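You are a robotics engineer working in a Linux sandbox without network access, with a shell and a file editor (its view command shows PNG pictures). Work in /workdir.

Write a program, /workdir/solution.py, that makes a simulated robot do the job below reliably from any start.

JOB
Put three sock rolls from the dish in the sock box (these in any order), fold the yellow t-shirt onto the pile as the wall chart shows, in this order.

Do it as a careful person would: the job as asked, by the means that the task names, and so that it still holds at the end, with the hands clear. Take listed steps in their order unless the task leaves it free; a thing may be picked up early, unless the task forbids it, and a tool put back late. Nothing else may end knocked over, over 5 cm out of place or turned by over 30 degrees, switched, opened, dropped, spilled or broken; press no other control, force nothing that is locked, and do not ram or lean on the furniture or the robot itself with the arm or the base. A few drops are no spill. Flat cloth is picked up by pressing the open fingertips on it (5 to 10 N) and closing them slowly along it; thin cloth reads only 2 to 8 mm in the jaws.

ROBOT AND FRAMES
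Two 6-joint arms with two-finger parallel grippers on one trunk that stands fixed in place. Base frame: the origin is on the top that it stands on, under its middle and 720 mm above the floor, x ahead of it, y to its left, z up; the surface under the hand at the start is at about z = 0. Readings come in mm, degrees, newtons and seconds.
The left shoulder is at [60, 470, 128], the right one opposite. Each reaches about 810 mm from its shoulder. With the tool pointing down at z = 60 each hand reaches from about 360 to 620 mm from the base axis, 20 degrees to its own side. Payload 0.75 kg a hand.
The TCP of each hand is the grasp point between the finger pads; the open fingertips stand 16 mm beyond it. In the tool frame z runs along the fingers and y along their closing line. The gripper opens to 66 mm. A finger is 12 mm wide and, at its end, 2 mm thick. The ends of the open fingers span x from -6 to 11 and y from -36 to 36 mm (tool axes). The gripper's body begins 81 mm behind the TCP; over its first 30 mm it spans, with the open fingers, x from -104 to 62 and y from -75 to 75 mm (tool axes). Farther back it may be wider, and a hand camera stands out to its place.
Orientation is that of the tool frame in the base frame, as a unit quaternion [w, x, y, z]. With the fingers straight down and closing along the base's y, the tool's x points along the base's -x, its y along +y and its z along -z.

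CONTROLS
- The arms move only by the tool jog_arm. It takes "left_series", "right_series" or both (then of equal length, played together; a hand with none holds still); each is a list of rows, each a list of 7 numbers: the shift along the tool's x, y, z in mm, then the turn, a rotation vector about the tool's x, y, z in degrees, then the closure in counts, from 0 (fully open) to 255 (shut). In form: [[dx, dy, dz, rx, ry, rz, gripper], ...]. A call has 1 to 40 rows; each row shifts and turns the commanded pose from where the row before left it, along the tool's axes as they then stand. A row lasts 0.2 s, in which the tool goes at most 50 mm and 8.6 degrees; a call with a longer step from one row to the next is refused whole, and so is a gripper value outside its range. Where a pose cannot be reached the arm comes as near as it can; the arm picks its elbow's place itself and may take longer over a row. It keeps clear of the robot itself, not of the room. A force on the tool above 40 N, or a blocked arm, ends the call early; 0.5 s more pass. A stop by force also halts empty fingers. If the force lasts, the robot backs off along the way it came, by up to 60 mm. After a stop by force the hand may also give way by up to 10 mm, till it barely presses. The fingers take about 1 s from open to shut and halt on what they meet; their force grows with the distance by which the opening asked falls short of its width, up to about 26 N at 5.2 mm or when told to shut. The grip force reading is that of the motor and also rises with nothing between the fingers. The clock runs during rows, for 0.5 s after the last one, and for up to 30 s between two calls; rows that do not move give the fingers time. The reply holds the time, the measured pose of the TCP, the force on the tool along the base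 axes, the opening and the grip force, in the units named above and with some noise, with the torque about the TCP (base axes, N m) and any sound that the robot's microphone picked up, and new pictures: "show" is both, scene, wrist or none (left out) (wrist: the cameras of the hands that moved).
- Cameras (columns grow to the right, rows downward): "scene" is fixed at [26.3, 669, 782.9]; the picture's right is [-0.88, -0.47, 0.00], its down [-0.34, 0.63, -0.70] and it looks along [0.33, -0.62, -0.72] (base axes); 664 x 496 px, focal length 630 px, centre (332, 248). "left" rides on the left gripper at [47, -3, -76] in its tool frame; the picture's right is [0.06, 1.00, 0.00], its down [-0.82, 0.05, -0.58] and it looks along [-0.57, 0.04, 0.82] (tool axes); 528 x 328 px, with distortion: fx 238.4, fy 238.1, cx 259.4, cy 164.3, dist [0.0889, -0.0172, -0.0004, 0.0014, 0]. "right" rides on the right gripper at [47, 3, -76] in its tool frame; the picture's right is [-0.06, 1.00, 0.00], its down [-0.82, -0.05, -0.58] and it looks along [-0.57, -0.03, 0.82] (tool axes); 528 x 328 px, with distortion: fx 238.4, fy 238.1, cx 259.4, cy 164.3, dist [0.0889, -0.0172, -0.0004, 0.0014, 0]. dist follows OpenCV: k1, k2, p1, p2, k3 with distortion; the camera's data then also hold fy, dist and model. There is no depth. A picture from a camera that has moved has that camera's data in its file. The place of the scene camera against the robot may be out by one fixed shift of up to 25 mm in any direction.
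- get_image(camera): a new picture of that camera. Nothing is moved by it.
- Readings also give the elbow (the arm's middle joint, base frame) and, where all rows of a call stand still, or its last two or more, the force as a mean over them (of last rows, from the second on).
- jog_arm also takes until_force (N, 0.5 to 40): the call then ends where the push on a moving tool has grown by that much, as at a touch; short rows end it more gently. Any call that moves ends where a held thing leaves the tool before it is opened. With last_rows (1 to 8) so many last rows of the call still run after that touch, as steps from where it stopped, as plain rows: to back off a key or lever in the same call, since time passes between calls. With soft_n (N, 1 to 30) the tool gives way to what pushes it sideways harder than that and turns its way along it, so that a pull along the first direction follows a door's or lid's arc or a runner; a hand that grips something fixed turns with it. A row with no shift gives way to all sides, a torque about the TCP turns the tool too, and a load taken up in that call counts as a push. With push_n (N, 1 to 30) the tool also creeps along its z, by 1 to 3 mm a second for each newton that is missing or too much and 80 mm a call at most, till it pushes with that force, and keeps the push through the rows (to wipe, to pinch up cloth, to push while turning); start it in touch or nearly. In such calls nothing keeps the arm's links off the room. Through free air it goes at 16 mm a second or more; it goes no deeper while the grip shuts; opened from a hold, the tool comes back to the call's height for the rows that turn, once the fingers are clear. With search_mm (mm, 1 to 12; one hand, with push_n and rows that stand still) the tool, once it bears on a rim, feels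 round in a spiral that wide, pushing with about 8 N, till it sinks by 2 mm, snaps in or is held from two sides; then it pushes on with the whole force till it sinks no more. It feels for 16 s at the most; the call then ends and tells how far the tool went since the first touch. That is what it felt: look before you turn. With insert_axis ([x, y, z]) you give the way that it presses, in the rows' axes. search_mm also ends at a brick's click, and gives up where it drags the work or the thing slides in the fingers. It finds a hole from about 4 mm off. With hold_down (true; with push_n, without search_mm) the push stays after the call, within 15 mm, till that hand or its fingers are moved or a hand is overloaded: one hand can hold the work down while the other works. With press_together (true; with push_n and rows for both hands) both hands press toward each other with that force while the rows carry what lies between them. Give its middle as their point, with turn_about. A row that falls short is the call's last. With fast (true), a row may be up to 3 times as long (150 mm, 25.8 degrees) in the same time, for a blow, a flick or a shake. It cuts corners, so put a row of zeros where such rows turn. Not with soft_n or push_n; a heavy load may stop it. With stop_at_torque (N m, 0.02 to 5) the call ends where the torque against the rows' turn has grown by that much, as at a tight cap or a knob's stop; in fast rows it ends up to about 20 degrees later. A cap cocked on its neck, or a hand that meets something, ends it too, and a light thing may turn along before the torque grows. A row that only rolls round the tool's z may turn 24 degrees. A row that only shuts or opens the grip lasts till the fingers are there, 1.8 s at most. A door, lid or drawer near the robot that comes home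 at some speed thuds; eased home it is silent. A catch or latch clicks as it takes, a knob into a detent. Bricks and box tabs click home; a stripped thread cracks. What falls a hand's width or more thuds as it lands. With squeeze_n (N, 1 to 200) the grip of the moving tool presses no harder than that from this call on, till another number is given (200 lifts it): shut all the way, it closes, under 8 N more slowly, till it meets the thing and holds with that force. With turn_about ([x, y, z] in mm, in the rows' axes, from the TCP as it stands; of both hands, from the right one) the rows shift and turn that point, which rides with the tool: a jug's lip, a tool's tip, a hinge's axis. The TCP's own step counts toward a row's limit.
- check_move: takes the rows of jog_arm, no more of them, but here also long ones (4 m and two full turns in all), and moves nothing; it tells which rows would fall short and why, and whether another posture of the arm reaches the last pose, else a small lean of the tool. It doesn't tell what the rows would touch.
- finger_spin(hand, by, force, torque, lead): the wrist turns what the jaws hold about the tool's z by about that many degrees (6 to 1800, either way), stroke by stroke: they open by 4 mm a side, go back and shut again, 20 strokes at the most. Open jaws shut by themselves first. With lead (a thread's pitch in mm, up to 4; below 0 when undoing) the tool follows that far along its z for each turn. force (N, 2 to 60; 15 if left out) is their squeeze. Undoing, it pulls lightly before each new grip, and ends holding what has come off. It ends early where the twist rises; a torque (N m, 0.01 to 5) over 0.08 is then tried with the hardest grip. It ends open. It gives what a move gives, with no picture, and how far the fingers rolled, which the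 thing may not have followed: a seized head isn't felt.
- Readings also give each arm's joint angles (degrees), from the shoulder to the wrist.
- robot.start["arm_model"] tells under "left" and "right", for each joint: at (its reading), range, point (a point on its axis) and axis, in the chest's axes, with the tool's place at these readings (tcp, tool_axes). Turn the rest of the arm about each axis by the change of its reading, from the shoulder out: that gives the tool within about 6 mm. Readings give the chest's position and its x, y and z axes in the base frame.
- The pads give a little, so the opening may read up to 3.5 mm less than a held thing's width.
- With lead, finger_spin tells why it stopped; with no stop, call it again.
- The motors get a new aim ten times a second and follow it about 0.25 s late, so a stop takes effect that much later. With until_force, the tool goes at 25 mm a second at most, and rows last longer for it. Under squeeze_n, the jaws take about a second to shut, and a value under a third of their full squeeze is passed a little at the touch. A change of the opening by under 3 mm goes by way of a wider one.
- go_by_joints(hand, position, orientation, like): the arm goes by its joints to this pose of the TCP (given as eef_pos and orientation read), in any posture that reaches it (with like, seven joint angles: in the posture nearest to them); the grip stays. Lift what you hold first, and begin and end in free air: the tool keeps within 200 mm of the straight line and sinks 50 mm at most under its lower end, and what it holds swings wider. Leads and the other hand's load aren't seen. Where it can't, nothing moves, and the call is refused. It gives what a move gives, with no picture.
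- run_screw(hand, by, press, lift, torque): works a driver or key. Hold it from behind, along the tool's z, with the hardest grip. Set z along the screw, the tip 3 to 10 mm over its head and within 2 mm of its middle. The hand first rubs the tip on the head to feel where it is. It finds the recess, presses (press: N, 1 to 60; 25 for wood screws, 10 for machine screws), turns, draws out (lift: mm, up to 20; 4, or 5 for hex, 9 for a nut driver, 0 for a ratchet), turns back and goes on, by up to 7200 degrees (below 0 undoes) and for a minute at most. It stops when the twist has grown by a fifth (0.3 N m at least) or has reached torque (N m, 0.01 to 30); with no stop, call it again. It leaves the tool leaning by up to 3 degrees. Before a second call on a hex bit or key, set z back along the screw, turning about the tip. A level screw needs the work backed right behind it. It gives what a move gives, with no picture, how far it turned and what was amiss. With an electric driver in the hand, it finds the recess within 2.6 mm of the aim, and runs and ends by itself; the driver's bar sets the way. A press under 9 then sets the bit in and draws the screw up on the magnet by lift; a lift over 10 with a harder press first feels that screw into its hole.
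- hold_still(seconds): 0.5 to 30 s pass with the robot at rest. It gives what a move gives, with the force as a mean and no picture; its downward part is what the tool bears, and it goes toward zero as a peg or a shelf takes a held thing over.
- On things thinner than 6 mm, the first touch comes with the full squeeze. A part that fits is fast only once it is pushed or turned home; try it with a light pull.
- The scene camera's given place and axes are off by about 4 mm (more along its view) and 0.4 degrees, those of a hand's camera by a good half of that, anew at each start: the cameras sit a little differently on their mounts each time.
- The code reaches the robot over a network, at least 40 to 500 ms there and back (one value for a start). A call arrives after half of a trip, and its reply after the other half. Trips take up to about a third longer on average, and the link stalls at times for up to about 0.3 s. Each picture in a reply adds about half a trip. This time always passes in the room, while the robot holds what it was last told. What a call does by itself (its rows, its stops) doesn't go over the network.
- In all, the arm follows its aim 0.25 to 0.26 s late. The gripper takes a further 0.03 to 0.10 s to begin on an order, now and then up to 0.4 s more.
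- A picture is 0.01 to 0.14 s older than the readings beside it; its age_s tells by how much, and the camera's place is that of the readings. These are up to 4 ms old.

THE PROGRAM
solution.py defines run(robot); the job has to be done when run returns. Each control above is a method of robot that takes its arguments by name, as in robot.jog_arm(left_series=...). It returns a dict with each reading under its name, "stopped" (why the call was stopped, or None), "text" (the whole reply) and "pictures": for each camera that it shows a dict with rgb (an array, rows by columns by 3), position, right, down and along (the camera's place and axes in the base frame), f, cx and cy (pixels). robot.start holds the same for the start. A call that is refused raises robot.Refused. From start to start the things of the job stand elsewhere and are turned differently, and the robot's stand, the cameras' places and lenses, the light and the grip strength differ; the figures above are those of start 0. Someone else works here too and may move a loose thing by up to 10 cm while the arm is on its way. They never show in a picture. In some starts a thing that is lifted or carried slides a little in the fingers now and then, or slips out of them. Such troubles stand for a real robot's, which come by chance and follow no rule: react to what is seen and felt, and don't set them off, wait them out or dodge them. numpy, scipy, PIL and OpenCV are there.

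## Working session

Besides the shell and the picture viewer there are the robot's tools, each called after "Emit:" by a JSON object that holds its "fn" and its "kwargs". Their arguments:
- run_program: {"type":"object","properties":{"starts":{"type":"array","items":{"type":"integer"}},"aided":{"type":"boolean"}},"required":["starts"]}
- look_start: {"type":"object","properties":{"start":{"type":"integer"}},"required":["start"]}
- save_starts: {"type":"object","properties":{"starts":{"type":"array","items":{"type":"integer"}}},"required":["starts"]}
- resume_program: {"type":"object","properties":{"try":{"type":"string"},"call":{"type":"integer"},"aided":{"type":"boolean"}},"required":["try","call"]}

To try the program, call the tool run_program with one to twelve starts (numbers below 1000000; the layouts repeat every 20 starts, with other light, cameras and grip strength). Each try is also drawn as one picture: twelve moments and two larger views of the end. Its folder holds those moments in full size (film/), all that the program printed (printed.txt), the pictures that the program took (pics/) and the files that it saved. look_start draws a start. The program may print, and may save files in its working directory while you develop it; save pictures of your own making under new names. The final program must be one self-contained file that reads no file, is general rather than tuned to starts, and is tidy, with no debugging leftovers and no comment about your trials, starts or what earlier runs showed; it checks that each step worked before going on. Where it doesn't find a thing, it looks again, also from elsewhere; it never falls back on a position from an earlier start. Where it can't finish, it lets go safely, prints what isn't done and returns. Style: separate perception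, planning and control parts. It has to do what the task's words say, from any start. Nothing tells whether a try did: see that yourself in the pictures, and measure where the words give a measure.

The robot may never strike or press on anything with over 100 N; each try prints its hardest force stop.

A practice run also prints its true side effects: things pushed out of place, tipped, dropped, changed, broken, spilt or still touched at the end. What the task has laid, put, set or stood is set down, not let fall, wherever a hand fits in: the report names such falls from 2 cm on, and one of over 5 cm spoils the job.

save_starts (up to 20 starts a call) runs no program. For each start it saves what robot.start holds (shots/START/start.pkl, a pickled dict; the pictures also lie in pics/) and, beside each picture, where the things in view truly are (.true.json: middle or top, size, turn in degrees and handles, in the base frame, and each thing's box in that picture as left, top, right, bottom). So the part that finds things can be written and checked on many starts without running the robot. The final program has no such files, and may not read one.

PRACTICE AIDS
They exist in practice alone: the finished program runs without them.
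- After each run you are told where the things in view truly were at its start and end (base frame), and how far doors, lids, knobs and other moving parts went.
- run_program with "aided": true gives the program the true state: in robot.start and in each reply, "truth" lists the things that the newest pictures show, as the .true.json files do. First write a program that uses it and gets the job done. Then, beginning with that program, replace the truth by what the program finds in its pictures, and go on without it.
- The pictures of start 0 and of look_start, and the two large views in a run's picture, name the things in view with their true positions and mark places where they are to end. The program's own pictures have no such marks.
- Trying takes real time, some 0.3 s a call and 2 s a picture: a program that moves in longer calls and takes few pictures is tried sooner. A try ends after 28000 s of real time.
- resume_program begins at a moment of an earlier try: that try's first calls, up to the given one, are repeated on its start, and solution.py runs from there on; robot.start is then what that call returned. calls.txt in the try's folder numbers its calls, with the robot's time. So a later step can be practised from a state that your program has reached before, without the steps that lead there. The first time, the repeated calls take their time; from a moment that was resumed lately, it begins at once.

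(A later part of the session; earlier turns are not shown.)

```bash
cd /workdir && ls && wc -l src/*.py dev/*.py && cat src/00_head.py src/10_geometry.py
```

```text
build.sh
dev
pics
runs
shots
solution.py
src
start0
tmp
   13 src/00_head.py
  137 src/10_geometry.py
  324 src/20_perception.py
  107 src/30_planning.py
  233 src/40_control.py
  184 src/50_job.py
   50 dev/fake.py
   23 dev/fold1.py
   37 dev/fold2.py
   18 dev/kin.py
   43 dev/lib0.py
  110 dev/lib1.py
   12 dev/mont.py
   51 dev/proxy.py
   22 dev/show.py
   49 dev/util.py
   78 dev/x1.py
    1 dev/x_none.py
   12 dev/x_survey.py
 1504 total
"""Put the sock rolls in their box, then fold the yellow t-shirt onto the pile.

Lengths are in mm, angles in degrees, forces in newtons, places in the base frame.
"""
import re
from collections import namedtuple
from itertools import combinations

import cv2
import numpy as np
from scipy.optimize import least_squares, minimize
from scipy.spatial import cKDTree
from scipy.spatial.transform import Rotation
# ---------------------------------------------------------------------------
# Geometry
# ---------------------------------------------------------------------------

UP = np.array([0.0, 0.0, 1.0])
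TIP = np.array([2.5, 0.0, 16.0])  # middle of the fingertips from the TCP, tool axes

Pose = namedtuple("Pose", "tip axes")


def turn(x=0.0, y=0.0, z=0.0):
    """Rotation matrix of a rotation vector in degrees."""
    return cv2.Rodrigues(np.radians([x, y, z]).astype(float))[0]


def turn_between(first, second):
    """Rotation vector in degrees, in the first frame's axes, that leads to the second."""
    return Rotation.from_matrix(first.T @ second).as_rotvec(degrees=True)


def length(vector):
    return float(np.linalg.norm(vector))


def unit(vector):
    return vector / max(length(vector), 1e-9)


def heading(vector):
    return float(np.degrees(np.arctan2(vector[1], vector[0])))


def direction(angle):
    return np.array([np.cos(np.radians(angle)), np.sin(np.radians(angle)), 0.0])


def wrap(angle, period=360.0):
    return (angle + period / 2) % period - period / 2


def at_height(point, z=0.0):
    return np.array([point[0], point[1], z], float)


def attitude_of(pose):
    """Yaw, pitch and lean of a pose, as Arm.pose takes them."""
    ahead, sideways, fingers = (pose.axes * [-1, 1, 1]).T
    return heading(ahead), np.degrees(np.arcsin(ahead[2])), heading([-fingers[2], sideways[2]])


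class Frame:
    """A level frame on the table: 'along' points at its yaw, 'across' to the left of that."""

    def __init__(self, origin, yaw):
        self.origin, self.yaw = at_height(origin), wrap(yaw)
        self.along, self.across = direction(yaw), direction(yaw + 90)

    def point(self, along, across=0.0, z=0.0):
        return self.origin + along * self.along + across * self.across + z * UP

    def local(self, points):
        """The along and across coordinates of base-frame points."""
        offset = np.asarray(points)[..., :2] - self.origin[:2]
        return offset @ self.along[:2], offset @ self.across[:2]


class Arm:
    """Kinematics of one arm. Joints: base, shoulder, elbow, forearm roll, wrist, tool roll."""

    UPPER, FORE, HAND, SLANT = 305.94, 300.0, 199.8, 11.31
    REACH = 590.0  # shoulder to wrist, short of a straight elbow
    ELBOW_ROOM = 80.0  # how far the elbow may stand outside its shoulder
    BODY = np.array([[x, y, -97.0] for x in (-104, 62) for y in (-75, 75)])
    TILTS = np.array([(p, l) for p in range(-40, 81) for l in range(-50, 51, 2)], float)
    TILTED = Rotation.from_euler("YX", TILTS * [-1, 1], degrees=True).as_matrix() * [-1, 1, -1]

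    def __init__(self, side):
        self.side = side
        self.shoulder = np.array([60.0, 470.0 * side, 128.0])
        self.offsets = np.zeros(6)  # true joint angles less their readings
        self.camera_error = np.zeros(6)  # the camera's turn and shift on its mount
        self.table_tint = np.zeros(2)  # how this arm's camera sees the table's colour

    def forward(self, q):
        base = turn(z=q[0])
        elbow = self.shoulder + self.UPPER * (base @ turn(y=q[1] + self.SLANT))[:, 2]
        forearm = base @ turn(y=q[1] + q[2])
        axes = forearm @ turn(z=q[3]) @ turn(y=q[4]) @ turn(z=q[5])
        return Pose(elbow + self.FORE * forearm[:, 2] + axes @ (TIP + self.HAND * UP), axes)

    def inverse(self, pose):
        base, shoulder, elbow, _ = self._place_wrist(*pose)
        hand = (turn(z=base) @ turn(y=shoulder + elbow)).T @ pose.axes
        wrist = [np.arctan2(hand[1, 2], hand[0, 2]), np.arccos(np.clip(hand[2, 2], -1, 1)),
                 np.arctan2(hand[2, 1], -hand[2, 0])]
        return np.array([base, shoulder, elbow, *np.degrees(wrist)])

    def _place_wrist(self, tip, axes):
        """The first three joint angles and the wrist's distance, for one or many tool axes."""
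        x, y, z = (tip - axes @ (TIP + self.HAND * UP) - self.shoulder).T
        span = np.sqrt(x * x + y * y + z * z)
        excess = self.UPPER ** 2 - self.FORE ** 2
        upper = np.degrees(np.arccos(np.clip((span ** 2 + excess) / (2 * self.UPPER * span), -1, 1)))
        fore = np.degrees(np.arccos(np.clip((span ** 2 - excess) / (2 * self.FORE * span), -1, 1)))
        shoulder = np.degrees(np.arctan2(np.hypot(x, y), z)) - upper - self.SLANT
        return np.degrees(np.arctan2(y, x)), shoulder, upper + fore + self.SLANT, span

    def pose(self, tip, yaw, pitch=0.0, lean=0.0):
        """The pose at this fingertip place whose tilt is nearest to the one asked and in reach.

        The jaws close across the yaw. Pitch points the fingers toward the yaw and keeps both
        tips level; lean points them to the left of it.
        """
        axes = turn(z=yaw) @ self.TILTED
        base, shoulder, elbow, span = self._place_wrist(tip, axes)
        azimuth, slope = np.radians(base), np.radians(shoulder + elbow)
        forearm = np.c_[np.sin(slope) * np.cos(azimuth), np.sin(slope) * np.sin(azimuth), np.cos(slope)]
        bend = np.degrees(np.arccos(np.clip((forearm * axes[:, :, 2]).sum(1), -1, 1)))
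        elbow_radius = self.UPPER * np.sin(np.radians(shoulder + self.SLANT))
        wrist_radius = elbow_radius + self.FORE * np.sin(slope)
        lowest = tip[2] + (axes[:, 2] @ self.BODY.T).min(1)
        faults = [span - self.REACH, shoulder - 66, elbow - 170, bend - 120, 15 - bend,
                  110 - wrist_radius, 25 - lowest,
                  self.side * elbow_radius * np.sin(azimuth) - self.ELBOW_ROOM]
        cost = (self.TILTS - [pitch, lean]) ** 2 @ [1, 3] + 1e3 * np.maximum(faults, 0).sum(0)
        return Pose(np.array(tip, float), axes[cost.argmin()])

    def azimuth(self, point):
        return heading(point[:2] - self.shoulder[:2])

    def easy_yaw(self, point, yaw):
        """Of the two yaws with this closing line, the one that faces away from the shoulder."""
        return self.azimuth(point) + wrap(yaw - self.azimuth(point), 180)

    def mirrored(self, q):
        """This arm's version of a posture of the left arm."""
        return np.array(q, float) * [self.side, 1, 1, self.side, 1, self.side]
```

```bash
cd /workdir && cat src/20_perception.py
```

```text
# ---------------------------------------------------------------------------
# Perception: pictures and calibration
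# ---------------------------------------------------------------------------

# A finger's corners in tool axes, y counted outward from its pad.
FINGER = np.array([[-7, -1.5, 17], [12, -1.5, 17], [-7, 4, 17], [12, 4, 17],
                   [-40, 10, -58], [31, 6, -58], [-40, 40, -58], [31, 30, -58]], float)


def disc(radius):
    return cv2.getStructuringElement(cv2.MORPH_ELLIPSE, (2 * radius + 1,) * 2)


def opened(mask, radius):
    return cv2.morphologyEx(mask.astype(np.uint8), cv2.MORPH_OPEN, disc(radius)) > 0


def grown(mask, radius):
    return cv2.dilate(mask.astype(np.uint8), disc(radius)) > 0


def blobs(mask, least):
    """The connected parts of a mask with at least so many cells, largest first."""
    _, labels, stats, _ = cv2.connectedComponentsWithStats(mask.astype(np.uint8))
    sizes = stats[:, cv2.CC_STAT_AREA]
    return [labels == k for k in np.argsort(-sizes) if k > 0 and sizes[k] >= least]


class View:
    """A hand camera's picture, placed by the arm's calibrated joints."""

    def __init__(self, picture, arm, joints, gap):
        self.rgb, self.arm, self.joints = np.asarray(picture["rgb"]), arm, joints
        self.lens = np.array([[picture["f"], 0, picture["cx"]], [0, picture["fy"], picture["cy"]],
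                              [0, 0, 1]], float)
        self.distortion = np.array(picture["dist"], float)
        tool = arm.forward(joints)
        self.mount = Pose(tool.axes.T @ (picture["position"] - tool.tip),
                          tool.axes.T @ np.array([picture[k] for k in ("right", "down", "along")]).T)
        self.clear = self._clear_of_fingers(gap)

    def camera(self):
        tool = self.arm.forward(self.joints + self.arm.offsets)
        twist, shift = self.arm.camera_error.reshape(2, 3)
        return tool.tip + tool.axes @ (self.mount.tip + shift), tool.axes @ self.mount.axes @ turn(*twist)

    def _pixels(self, seen):
        """Pixels of points given in the camera's axes."""
        flat = seen[..., :2] / np.maximum(seen[..., 2:], 1.0)
        r2 = np.minimum((flat * flat).sum(-1, keepdims=True), 3.0)
        flat = flat * (1 + self.distortion[0] * r2 + self.distortion[1] * r2 * r2)
        return flat * self.lens.diagonal()[:2] + self.lens[:2, 2]

    def _clear_of_fingers(self, gap):
        clear = np.pad(np.ones(np.subtract(self.rgb.shape[:2], 2), np.uint8), 1)
        for side in (1, -1):
            corners = (FINGER + [0, gap / 2, 0]) * [1, side, 1] - TIP
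            pixels = self._pixels((corners - self.mount.tip) @ self.mount.axes)
            cv2.fillConvexPoly(clear, cv2.convexHull(pixels.astype(np.int32)), 0)
        return clear > 0

    def project(self, points):
        origin, axes = self.camera()
        return self._pixels((points - origin) @ axes)

    def bearings(self, pixels):
        """Unit rays through pixels, in the camera's axes."""
        flat = cv2.undistortPoints(np.reshape(pixels, (-1, 1, 2)).astype(float), self.lens, self.distortion)
        rays = np.c_[flat[:, 0], np.ones(len(flat))]
        return rays / np.linalg.norm(rays, axis=1, keepdims=True)

    def tints(self):
        """The log ratios red to green and green to blue, which shadows hardly change."""
        return -np.diff(np.log(cv2.GaussianBlur(self.rgb.astype(np.float32), (0, 0), 0.8) + 6))

    def robot_parts(self):
        """Pixels that show the fingers or something else dark and grey."""
        red, yellow = np.moveaxis(self.tints(), 2, 0)
        dark = (self.rgb.max(2) < 62) & (np.abs(red - 0.1) < 0.22) & (np.abs(yellow - 0.1) < 0.25)
        return ~self.clear | opened(dark, 3)

    def sample(self, image, points):
        """The image's values where the points of a two-dimensional array appear; 0 outside."""
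        pixels = np.clip(self.project(points), -9, 9999).astype(np.float32)
        return cv2.remap(image.astype(np.float32), pixels[..., 0], pixels[..., 1], cv2.INTER_LINEAR)


def common_rays(views):
    """Pairs of rays to the same spot from two views, as view indices and bearings."""
    sift, matcher = cv2.SIFT_create(nfeatures=900, contrastThreshold=0.02), cv2.BFMatcher()
    features = {}
    for index, view in enumerate(views):
        usable = ~grown(view.robot_parts(), 5)
        points, marks = sift.detectAndCompute(view.rgb[..., 1].copy(), usable.astype(np.uint8))
        if len(points) > 1:
            features[index] = view.bearings([p.pt for p in points]), np.sqrt(marks)
    pairs = []
    for i, j in combinations(features, 2):
        for best, second in matcher.knnMatch(features[i][1], features[j][1], k=2):
            if best.distance < 0.75 * second.distance:
                pairs.append((i, j, features[i][0][best.queryIdx], features[j][0][best.trainIdx]))
    return [np.array(column) for column in zip(*pairs)]


def calibrate(views, arms):
    """Set the joint and camera errors at which the rays to common spots meet; tell how many do."""
    first, second, bearings_a, bearings_b = common_rays(views)
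    likely = np.tile([0.8, 0.4, 0.4, 2.0, 1.5, 2.5] + [0.15] * 3 + [1.5] * 3, len(arms))

    def misses(errors):
        for arm, part in zip(arms, errors.reshape(-1, 2, 6)):
            arm.offsets, arm.camera_error = part
        origins, axes = map(np.array, zip(*(view.camera() for view in views)))
        a = np.einsum("nij,nj->ni", axes[first], bearings_a)
        b = np.einsum("nij,nj->ni", axes[second], bearings_b)
        base = origins[second] - origins[first]
        plane_a, plane_b = np.cross(base, a), np.cross(base, b)
        return np.degrees((plane_a * b).sum(1) / np.sqrt((plane_a ** 2 + plane_b ** 2).sum(1) + 1))

    errors = np.zeros(len(likely))
    for slack in (4.0, 2.0, 1.0, 0.5, 0.3, 0.2, 0.2, 0.2):
        excess = (misses(errors) / slack) ** 2
        weights = 1 / (slack * np.sqrt((1 + excess) * (1 + excess / 4)))
        errors = least_squares(lambda x: np.r_[weights * misses(x), x / likely], errors,
                               x_scale=likely, max_nfev=4).x
    return int((np.abs(misses(errors)) < 0.3).sum())


# ---------------------------------------------------------------------------
# Perception: things on the table
# ---------------------------------------------------------------------------

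CELL = 2.0
GRID = np.stack(np.meshgrid(np.arange(-60, 690, CELL), np.arange(-640, 590, CELL), 0.0,
                            indexing="ij"), -1)[:, :, 0]

# Positive where a pixel's tints, less the table's, are those of the colour.
COLOURS = {
    "yellow": lambda red, yellow: yellow - 0.27,
    "red": lambda red, yellow: np.minimum(red - 0.36, -yellow),
    "pink": lambda red, yellow: np.minimum(red - 0.05, -yellow - 0.22),
    "blue": lambda red, yellow: -red - 0.36,
}
SOCK_AREA, BOX_RIM, PILE_TOP = 2500.0, 55.0, 42.0

# Half of the spread shirt's outline without the sleeve, from the middle of the hem.
HALF_WIDTH, SHIRT_LENGTH = 156.0, 428.0
HEM_END = [(0, 0), (0, HALF_WIDTH), (110, HALF_WIDTH)]
FLANK = [(110, HALF_WIDTH), (210, HALF_WIDTH)]
COLLAR_END = [(415, 0), (SHIRT_LENGTH, 55), (398, 120)]

Block = namedtuple("Block", "frame length width")


def learn_table_tint(views, arm):
    samples = []
    for view in (view for view in views if view.arm is arm):
        spots = GRID[80:350:4, 50:570:4]
        samples.append(view.sample(view.tints(), spots)[view.sample(view.clear, spots) > 0.99])
    arm.table_tint = np.median(np.concatenate(samples), axis=0)


def top_view(view, colour, z=0.0):
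    """On the table's grid at a height: 1 where the colour shows, -1 where another, 0 unseen."""
    score = COLOURS[colour](*np.moveaxis(view.tints() - view.arm.table_tint, 2, 0))
    layers = view.sample(np.dstack([score, ~grown(view.robot_parts(), 1)]), GRID + z * UP)
    return (np.sign(layers[..., 0]) * (layers[..., 1] > 0.99)).astype(np.int8)


def outline_points(*polylines):
    """Evenly spaced (along, across) points on half outlines and on their mirror images."""
    legs = [np.linspace(a, b, int(length(np.subtract(b, a)) / 10), endpoint=False)
            for line in polylines for a, b in zip(line, line[1:])]
    return np.concatenate(legs + [leg * [1, -1] for leg in legs])


class Patch:
    """A connected area on the table's grid."""

    def __init__(self, mask):
        self.mask = mask
        self.area, self.centre = mask.sum() * CELL ** 2, GRID[mask].mean(0)
        contours, _ = cv2.findContours(mask.astype(np.uint8), cv2.RETR_EXTERNAL, cv2.CHAIN_APPROX_NONE)
        self.contour = max(contours, key=len)
        self.rim = tuple(self.contour[:, 0, ::-1].T)
        self.outline = GRID[self.rim]

    def corners(self):
        hull = cv2.approxPolyDP(cv2.convexHull(self.contour), 5 / CELL, True)
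        return GRID[tuple(hull[:, 0, ::-1].T)]

    def extreme(self, toward, near=None, within=np.inf):
        """The outline's farthest point in a direction, optionally only of those near a place."""
        points = self.outline
        if near is not None:
            distances = np.linalg.norm(points - at_height(near), axis=1)
            points = points[distances <= max(within, distances.min() + 5)]
        return points[points @ toward >= (points @ toward).max() - 1.5].mean(0)

    def exit(self, start, toward):
        """Where a line through a point, followed in a direction, last leaves the patch."""
        line = Frame(start, heading(toward))
        along, across = line.local(self.outline)
        return line.point(along[np.abs(across) <= np.abs(across).min() + 3].max())

    def fit(self, frame, template):
        """The frame near the given one that lays the template on the outline, and the gaps."""
        tree = cKDTree(self.outline)

        def gaps(x):
            moved = Frame(x, x[2])
            return tree.query(moved.origin + template @ [moved.along, moved.across])[0]

        x = minimize(lambda x: np.log1p((gaps(x) / 6) ** 2).mean(), [*frame.origin[:2], frame.yaw],
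                     method="Nelder-Mead", options={"xatol": 0.1, "initial_simplex": np.add(
                         [*frame.origin[:2], frame.yaw], np.eye(4, 3) * [8, 8, 2])}).x
        return Frame(x, x[2]), gaps(x)


def largest_patch(mask, least_area):
    parts = blobs(opened(mask, 1), least_area / CELL ** 2)
    return Patch(parts[0]) if parts else None


def find_block(view, colour, low, high):
    """The rectangle round a coloured thing that reaches from one height to another."""
    seen = top_view(view, colour, high)
    patch = largest_patch(seen > 0, 14000)
    if patch is None:
        return None
    upper = patch.outline[~grown(seen == 0, 2)[patch.rim]]
    if len(upper) < 0.85 * len(patch.outline):
        return None
    origin = view.camera()[0]
    lower = origin + (upper - origin) * (origin[2] - low) / (origin[2] - high)

    def reaches(yaw):
        """How far the outline's rays are sure to be from the middle, toward the four sides."""
        sides = np.array([direction(yaw + angle) for angle in (0, 90, 180, 270)]).T
        return np.minimum((upper - patch.centre) @ sides, (lower - patch.centre) @ sides)

    yaw = cv2.minAreaRect(patch.outline[:, :2].astype(np.float32))[2]
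    yaw = least_squares(lambda x: (reaches(x[0]) - x[1:]).max(1),
                        [yaw, *np.percentile(reaches(yaw), 92, axis=0)], loss="cauchy", f_scale=2).x[0]
    front, left, back, right = np.percentile(reaches(yaw), 97, axis=0)
    middle = Frame(patch.centre, yaw).point((front - back) / 2, (left - right) / 2)
    if front + back > left + right:
        return Block(Frame(middle, yaw), front + back, left + right)
    return Block(Frame(middle, yaw + 90), left + right, front + back)


def find_box(view):
    return find_block(view, "blue", 0.0, BOX_RIM)


def find_socks(view):
    """A frame for each sock roll that is seen whole, along its length."""
    seen, socks = top_view(view, "red", 22.0), []
    unseen = grown(seen == 0, 1)
    for blob in blobs(opened(seen > 0, 2), 0.5 * SOCK_AREA / CELL ** 2):
        points = GRID[blob]
        ray = unit(view.camera()[0] - points.mean(0))
        count = max(1, round(len(points) * CELL ** 2 * ray[2] / SOCK_AREA))
        if count > 3 or unseen[blob].sum() > 12:
            continue
        _, labels, _ = cv2.kmeans(points.astype(np.float32), count, None,
                                  (cv2.TERM_CRITERIA_MAX_ITER, 20, 0), 4, cv2.KMEANS_PP_CENTERS)
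        for part in (points[labels[:, 0] == k] for k in range(count)):
            slant = ray[:2] / ray[2] * 9.0  # the roll's height smears it along the line of sight
            spread = np.cov(part[:, :2].T) - np.outer(slant, slant)
            socks.append(Frame(part.mean(0), heading(np.linalg.eigh(spread)[1][:, 1])))
    return socks


def collar_first(view, colour, block, z):
    """The block turned so that it points at the end where the shoulders slope off."""
    along, across = block.frame.local(GRID)
    ends = (np.abs(np.abs(along) - block.length / 2 + 10) < 10) & (np.abs(across) < block.width / 2)
    bare = ends & (top_view(view, colour, z) < 0)
    if bare[along > 0].sum() >= bare[along < 0].sum():
        return block
    return block._replace(frame=Frame(block.frame.origin, block.frame.yaw + 180))


def find_pile(view):
    pile = find_block(view, "pink", PILE_TOP - 16, PILE_TOP - 5)
    return pile and collar_first(view, "pink", pile, PILE_TOP - 8)


def find_cloth(views, z=4.0):
    """The shirt's footprint: where some view shows yellow and none shows anything else."""
    seen = np.array([top_view(view, "yellow", z) for view in views])
    return largest_patch((seen.max(0) > 0) & (seen.min(0) >= 0), 6000)


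def refine_cloth(cloth, view, z=4.0):
    """The footprint with what a view from close by shows of it put in."""
    seen = top_view(view, "yellow", z)
    near = np.linalg.norm(GRID - at_height(view.camera()[0]), axis=2) < 150
    return largest_patch(np.where(near & (seen != 0), seen > 0, cloth.mask), 6000) or cloth


def find_hems(cloth):
    """Frames at the cloth's square ends of the hem's width, pointing into it; the best first."""
    found = []
    for a, b in combinations(cloth.corners(), 2):
        if abs(length(b - a) - 2 * HALF_WIDTH) < 50:
            frame = Frame((a + b) / 2, heading(b - a) + 90)
            frame = Frame(frame.origin, frame.yaw + 180 * (frame.local(cloth.centre)[0] < 0))
            if frame.local(cloth.outline)[0].min() > -45:
                frame, gaps = cloth.fit(frame, outline_points(HEM_END))
                found.append((gaps.mean(), frame))
    log("hems", [(round(m, 1), f.origin, round(f.yaw)) for m, f in found])  #DEV
    return [frame for misfit, frame in sorted(found, key=lambda entry: entry[0]) if misfit < 8]


def find_spread_shirt(cloth, hems):
    """The frame from the hem's middle toward the collar, if the body lies flat."""
    for hem in hems:
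        frame, gaps = cloth.fit(hem, outline_points(HEM_END, FLANK, COLLAR_END))
        log("body", frame.origin, round(frame.yaw, 1), gaps.mean().round(1), gaps.max().round(1), cloth.area)  #DEV
        if gaps.mean() < 5 and np.percentile(gaps, 95) < 15:
            return frame
    return None
```

```bash
cd /workdir && cat src/30_planning.py src/40_control.py
```

```text
# ---------------------------------------------------------------------------
# Planning
# ---------------------------------------------------------------------------

# Postures of the left arm, mirrored by the right: varied views of the room, and the whole table.
SURVEY = [(-12, -34, 121, -7, 37, 41), (3, -12, 101, -53, 101, 12), (-50, -21, 118, 17, 44, -1),
          (-23, 8, 42, -4, 97, -3), (-33, 9, 48, -14, 107, -19), (-50, -7, 55, 3, 117, -30),
          (-60, -24, 93, 59, 64, -58), (-53, -23, 95, -15, 72, -49), (-39, -25, 115, -29, 25, -72)]
OVERVIEW = (-19, -11, 38, -59, 100, -140)
CAMERA = np.array([47.0, 0.0, -76.0]) - TIP  # from the fingertips, tool axes
SIGHT = unit(np.array([-0.67, 0.0, 0.74]))  # the camera's clearest line between the open fingers

# A hold on an edge of the cloth: the inner finger stands `depth` inside the edge point.
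Pinch = namedtuple("Pinch", "edge outward depth gap pitch")


def viewing_pose(arm, target, distance, yaw, pitch):
    """A pose from which the target shows between the open fingers."""
    axes = turn(z=yaw) @ turn(y=180 - pitch)
    for _ in range(3):
        pose = arm.pose(target - axes @ (CAMERA + distance * SIGHT), yaw, pitch)
        axes = pose.axes
    return pose


def top_pose(arm, target, distance):
    return viewing_pose(arm, target, distance, arm.azimuth(target) + 148 * arm.side, -36)


def is_inside(block, point):
    along, across = block.frame.local(point)
    return abs(along) < block.length / 2 - 5 and abs(across) < block.width / 2 - 5


def free_slot(box, socks):
    """The first of three places along the box that has room, else the roomiest."""
    slots = [box.frame.point(share * (box.length / 2 - 53)) for share in (-1, 0, 1)]
    slots.sort(key=lambda slot: slot[1])
    return max(slots, key=lambda slot: min([48] + [length(slot - sock.origin) for sock in socks]))


def middle_line(box, pile):
    """The y on which the spread shirt clears both the box and the pile."""
    def edge(block, side):
        return min(side * block.frame.point(a * block.length / 2, b * block.width / 2)[1]
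                   for a in (-1, 1) for b in (-1, 1))

    return float(np.clip(min(-15, max(edge(box, 1) - 245, (edge(box, 1) - edge(pile, -1)) / 2)), -70, 0))


def pinch_pose(arm, pinch, z):
    middle = pinch.edge - pinch.outward * (pinch.depth - pinch.gap / 2)
    yaw = arm.easy_yaw(middle, heading(pinch.outward) + 90)
    return arm.pose(at_height(middle, z), yaw, pinch.pitch)


def share_out(hands, points):
    """Give the left hand the point that lies farther left."""
    return dict(zip(hands, sorted(points, key=lambda point: -point[1])))


def tip_pinches(hands, cloth, tips):
    """Holds just inside two outer points of a heap."""
    pinches = {}
    for hand, tip in share_out(hands, tips).items():
        outward = unit(tip - cloth.centre)
        spot = cloth.extreme(outward, tip, 30) - 22 * outward
        pinches[hand] = Pinch(spot, direction(hand.arm.azimuth(spot) + 90), 20, 40, 20)
    return pinches


def side_of(frame, hand):
    """The level direction across the frame toward a hand's own side."""
    return frame.across * np.sign(frame.across[1] * hand.side)


def hem_corner(cloth, shirt, outward):
    return cloth.extreme(unit(outward - shirt.along), shirt.origin + HALF_WIDTH * outward, 60)


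def hem_pinches(hands, cloth, hem):
    pinches = {}
    for hand in hands:
        outward = side_of(hem, hand)
        edge = cloth.exit(hem_corner(cloth, hem, outward) - 18 * outward + 30 * hem.along, -hem.along)
        pinches[hand] = Pinch(edge, -hem.along, *P["hem"], 15)
    return pinches


def pair_poses(hands, middle, span, pitch):
    """Both hands facing each other across the table, their jaws closing fore and aft."""
    return {hand: hand.arm.pose(np.add(middle, [0, hand.side * span / 2, 0]), -80 * hand.side, pitch)
            for hand in hands}


def laying_path(way):
    """The (x, z, pitch) of hands that lower a hanging cloth and draw it out along x."""
    start, end = (570, 125) if way < 0 else (125, 565)
    return [(start + 25 * way, 470, 60), (start, 420, 55), (start + 100 * way, 320, 45),
            (start + 280 * way, 140, 30), (end - 70 * way, 50, 25), (end, 14, 25)]


def arc(start, end, rise, points=8):
    """Half an ellipse from one point over to another, `rise` times as high as a half circle."""
    angles = np.linspace(0, np.pi, points + 1)[1:]
    return [start + (end - start) * (1 - np.cos(t)) / 2 + UP * rise * np.sin(t) * length(end - start) / 2
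            for t in angles]
# ---------------------------------------------------------------------------
# Control
# ---------------------------------------------------------------------------

WIDE = 66.0  # the jaws' full opening
PRESS = 11.0  # the force reading, friction included, with which fingertips press on cloth
SAFE_HEIGHT = 170.0
ROW_SHIFT, ROW_TURN, ROWS_PER_CALL = 49.5, 8.5, 40

Sample = namedtuple("Sample", "joints gap touching")


class Obstructed(Exception):
    """A move ended on a force stop or a blocked arm."""


def standoff(arm, pose):
    """A pose above another one and a little toward the arm's own side."""
    inward = np.clip(200 - arm.side * pose.tip[1], 0, 90)
    return arm.pose(at_height(pose.tip, SAFE_HEIGHT) + [0, arm.side * inward, 0], *attitude_of(pose))


class Hand:
    """One gripper: its readings, its aim, and the rows that lead it there."""

    def __init__(self, name, side, reading):
        self.name, self.side, self.arm = name, side, Arm(side)
        self.reading = reading
        self.gap = self.width if self.width > 15 else 0.0
        self.resync()

    def resync(self):
        """Take the measured pose for the commanded one, as the robot does after a stop."""
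        self.command = self.read_pose
        self.joints = self.arm.inverse(self.command)
        self.sense = np.zeros(6)

    @property
    def read_pose(self):
        axes = Rotation.from_quat(np.roll(self.reading[self.name + "_orientation"], -1)).as_matrix()
        return Pose(self.reading[self.name + "_eef_pos"] + axes @ TIP, axes)

    @property
    def tip(self):
        return self.arm.forward(self.arm.inverse(self.read_pose) + self.arm.offsets).tip

    @property
    def aim(self):
        return self.arm.forward(self.joints + self.arm.offsets)

    @property
    def attitude(self):
        return attitude_of(self.aim)

    @property
    def holds_cloth(self):
        return self.gap == 0 and self.width > 0.7

    @property
    def width(self):
        return self.reading[self.name + "_width"]

    @property
    def force(self):
        now = self.reading[self.name + "_wrist_force"]
        return np.array(self.reading.get(self.name + "_mean force", now))

    def shifted(self, shift):
        return Pose(self.aim.tip + shift, self.aim.axes)

    def lag(self):
        """By how much the soft joints trail their command, from weight and friction."""
        q, sense = self.joints, self.sense
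        lever = np.sin(np.radians([q[1] + Arm.SLANT, q[1] + q[2]])).mean()
        sag = np.array([0, 0.6 - 2.1 * lever, 0.2 * lever - 0.15, 0, 0, 0])
        friction = np.array([0.2, 0.3 + lever, 0.75 - 0.7 * lever, 0.2, 0.2, 0.2])
        return sag + friction * sense

    def next_row(self, sample):
        """The row toward a sample, and whether it gets there."""
        if not sample.touching:
            self.sense = np.clip(self.sense + (sample.joints - self.joints) / 0.3, -1, 1)
        self.joints = sample.joints
        old, new = self.command, self.arm.forward(self.joints + self.lag())
        tcp = old.tip - old.axes @ TIP
        shift = old.axes.T @ (new.tip - new.axes @ TIP - tcp)
        twist = turn_between(old.axes, new.axes)
        if sample.gap != self.gap and length(shift) < 0.5:
            shift[0] += 1.0  # a row that only works the jaws would wait for them
        share = 1 / max(1.0, length(shift) / ROW_SHIFT, length(twist) / ROW_TURN)
        shift, twist = np.round(shift * share, 4), np.round(twist * share, 4)
        axes = old.axes @ turn(*twist)
        self.command, self.gap = Pose(tcp + old.axes @ shift + axes @ TIP, axes), sample.gap
        counts = int(np.clip(round(255 * (1 - self.gap / WIDE)), 0, 255))
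        return [*shift.tolist(), *twist.tolist(), counts], share == 1


class Motion:
    """A path for one or both hands, put together leg by leg and then run."""

    def __init__(self, rig, hands):
        self.rig = rig
        self.samples = [{hand: Sample(hand.joints, hand.gap, False) for hand in hands}]

    def _add(self, rows, joints_at, gap, touching=False):
        last = self.samples[-1]
        for t in np.arange(1, rows + 1) / rows:
            self.samples.append({
                hand: Sample(joints_at[hand](t) if hand in joints_at else was.joints,
                             was.gap if gap is None else was.gap + t * (gap - was.gap), touching)
                for hand, was in last.items()})
        return self

    def line(self, goals, gap=None, step=42.0, rows=1, touching=False):
        """Take the fingertips straight to their poses, by at most step a row."""
        def leg(arm, start, shift, twist):
            return lambda t: arm.inverse(
                Pose(start.tip + t * shift, start.axes @ turn(*t * twist))) - arm.offsets

        legs = {}
        for hand, goal in goals.items():
            start = hand.arm.forward(self.samples[-1][hand].joints + hand.arm.offsets)
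            shift, twist = goal.tip - start.tip, turn_between(start.axes, goal.axes)
            rows = max(rows, int(np.ceil(max(length(shift) / step, length(twist) / 8))))
            legs[hand] = leg(hand.arm, start, shift, twist)
        return self._add(rows, legs, gap, touching)

    def swing(self, goals, gap=None):
        """Go to the poses through free air with every joint turning evenly."""
        def leg(start, end):
            return lambda t: start + t * (end - start)

        legs, rows = {}, 1
        for hand, goal in goals.items():
            legs[hand] = leg(self.samples[-1][hand].joints, hand.arm.inverse(goal) - hand.arm.offsets)
            way = [hand.arm.forward(legs[hand](t)) for t in np.linspace(0, 1, 7)]
            for a, b in zip(way, way[1:]):
                pace = max(length(b.tip - a.tip) / 46, length(turn_between(a.axes, b.axes)) / 8.2)
                rows = max(rows, int(np.ceil(6 * pace)))
        return self._add(rows, legs, gap)

    def rest(self, rows=2, gap=None):
        return self._add(rows, {}, gap)

    def run(self, **options):
        todo = self.samples[1:]
        while todo:
            series, done_before, done = {hand: [] for hand in todo[0]}, [], 0
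            while done < len(todo) and len(done_before) < ROWS_PER_CALL:
                steps = {hand: hand.next_row(sample) for hand, sample in todo[done].items()}
                for hand, (row, _) in steps.items():
                    series[hand].append(row)
                done_before.append(done)
                done += all(arrived for _, arrived in steps.values())
            stop = self.rig.jog(series, **options)
            if stop:
                row = re.search(r"row (\d+)", stop)
                done = done_before[min(int(row.group(1)), len(done_before)) - 1 if row else -1]
                for hand in series:
                    hand.command, hand.gap = hand.read_pose, todo[done][hand].gap
                if "left the tool" not in stop:
                    for hand in series:
                        hand.resync()
                    raise Obstructed(stop)
            todo = todo[done:]


class Rig:
    """The robot with its two hands."""

    def __init__(self, robot):
        self.robot = robot
        self.left, self.right = Hand("left", 1, robot.start), Hand("right", -1, robot.start)
        self.hands = (self.left, self.right)

    def motion(self, hands):
        return Motion(self, hands)

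    def jog(self, series, **options):
        reply = self.robot.jog_arm(**{hand.name + "_series": rows for hand, rows in series.items()},
                                   **options)
        for hand in self.hands:
            hand.reading = reply
        return reply["stopped"] or ("out of reach" if "out of reach" in reply["text"] else None)

    def look(self, hand):
        picture = self.robot.get_image(camera=hand.name)["pictures"][hand.name]
        return View(picture, hand.arm, hand.arm.inverse(hand.read_pose), hand.width)

    def look_from(self, poses):
        """Rise clear of the table, go to the poses with open jaws and take their pictures."""
        self.rise(self.motion(poses), poses).swing(poses, gap=WIDE).rest(1).run()
        return [self.look(hand) for hand in poses]

    def postures(self, q):
        return {hand: hand.arm.forward(hand.arm.mirrored(q)) for hand in self.hands}

    @staticmethod
    def rise(motion, hands):
        low = {hand: standoff(hand.arm, hand.aim) for hand in hands if hand.aim.tip[2] < SAFE_HEIGHT - 10}
        return motion.line(low) if low else motion

    def approach(self, poses, gap=WIDE):
        """Come down on poses from above and from each hand's own side."""
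        motion = self.rise(self.motion(poses), poses)
        motion.swing({hand: standoff(hand.arm, pose) for hand, pose in poses.items()}, gap=gap)
        motion.line(poses).rest(1).run()

    def pinch(self, poses, gap):
        """Press the open fingertips on the cloth and shut them along it."""
        drift = {hand: np.clip(at_height(hand.tip - hand.aim.tip), -6, 6) for hand in poses}

        def lowered(z):
            return {hand: Pose(at_height(pose.tip, z) - 0.7 * drift[hand], pose.axes)
                    for hand, pose in poses.items()}

        self.motion(poses).line(lowered(32), gap=gap, rows=2).line(lowered(-4), step=12).rest().run()
        for _ in range(4):
            lacking = {hand: PRESS - hand.force[2] for hand in poses if hand.force[2] < PRESS - 2.5}
            if not lacking:
                break
            deeper = {hand: hand.shifted(-UP * min(6.0, force)) for hand, force in lacking.items()}
            self.motion(deeper).line(deeper, touching=True).rest().run()
        self.motion(poses).rest(int(gap / 4.5), gap=0.0).rest(3).run(squeeze_n=200)

    def let_go(self, shifts, sweep=1.0, gap=22.0):
        """Open while moving on by the shifts, stroke farther that way, and rise."""
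        def moved(share, z):
            return {hand: hand.arm.pose(hand.aim.tip + share * shift + z * UP, *hand.attitude)
                    for hand, shift in shifts.items()}

        motion = self.motion(shifts).line(moved(1, 0), gap=gap, rows=3)
        motion.line(moved(1 + sweep, 0), step=15).line(moved(1 + sweep, 70)).run()
```

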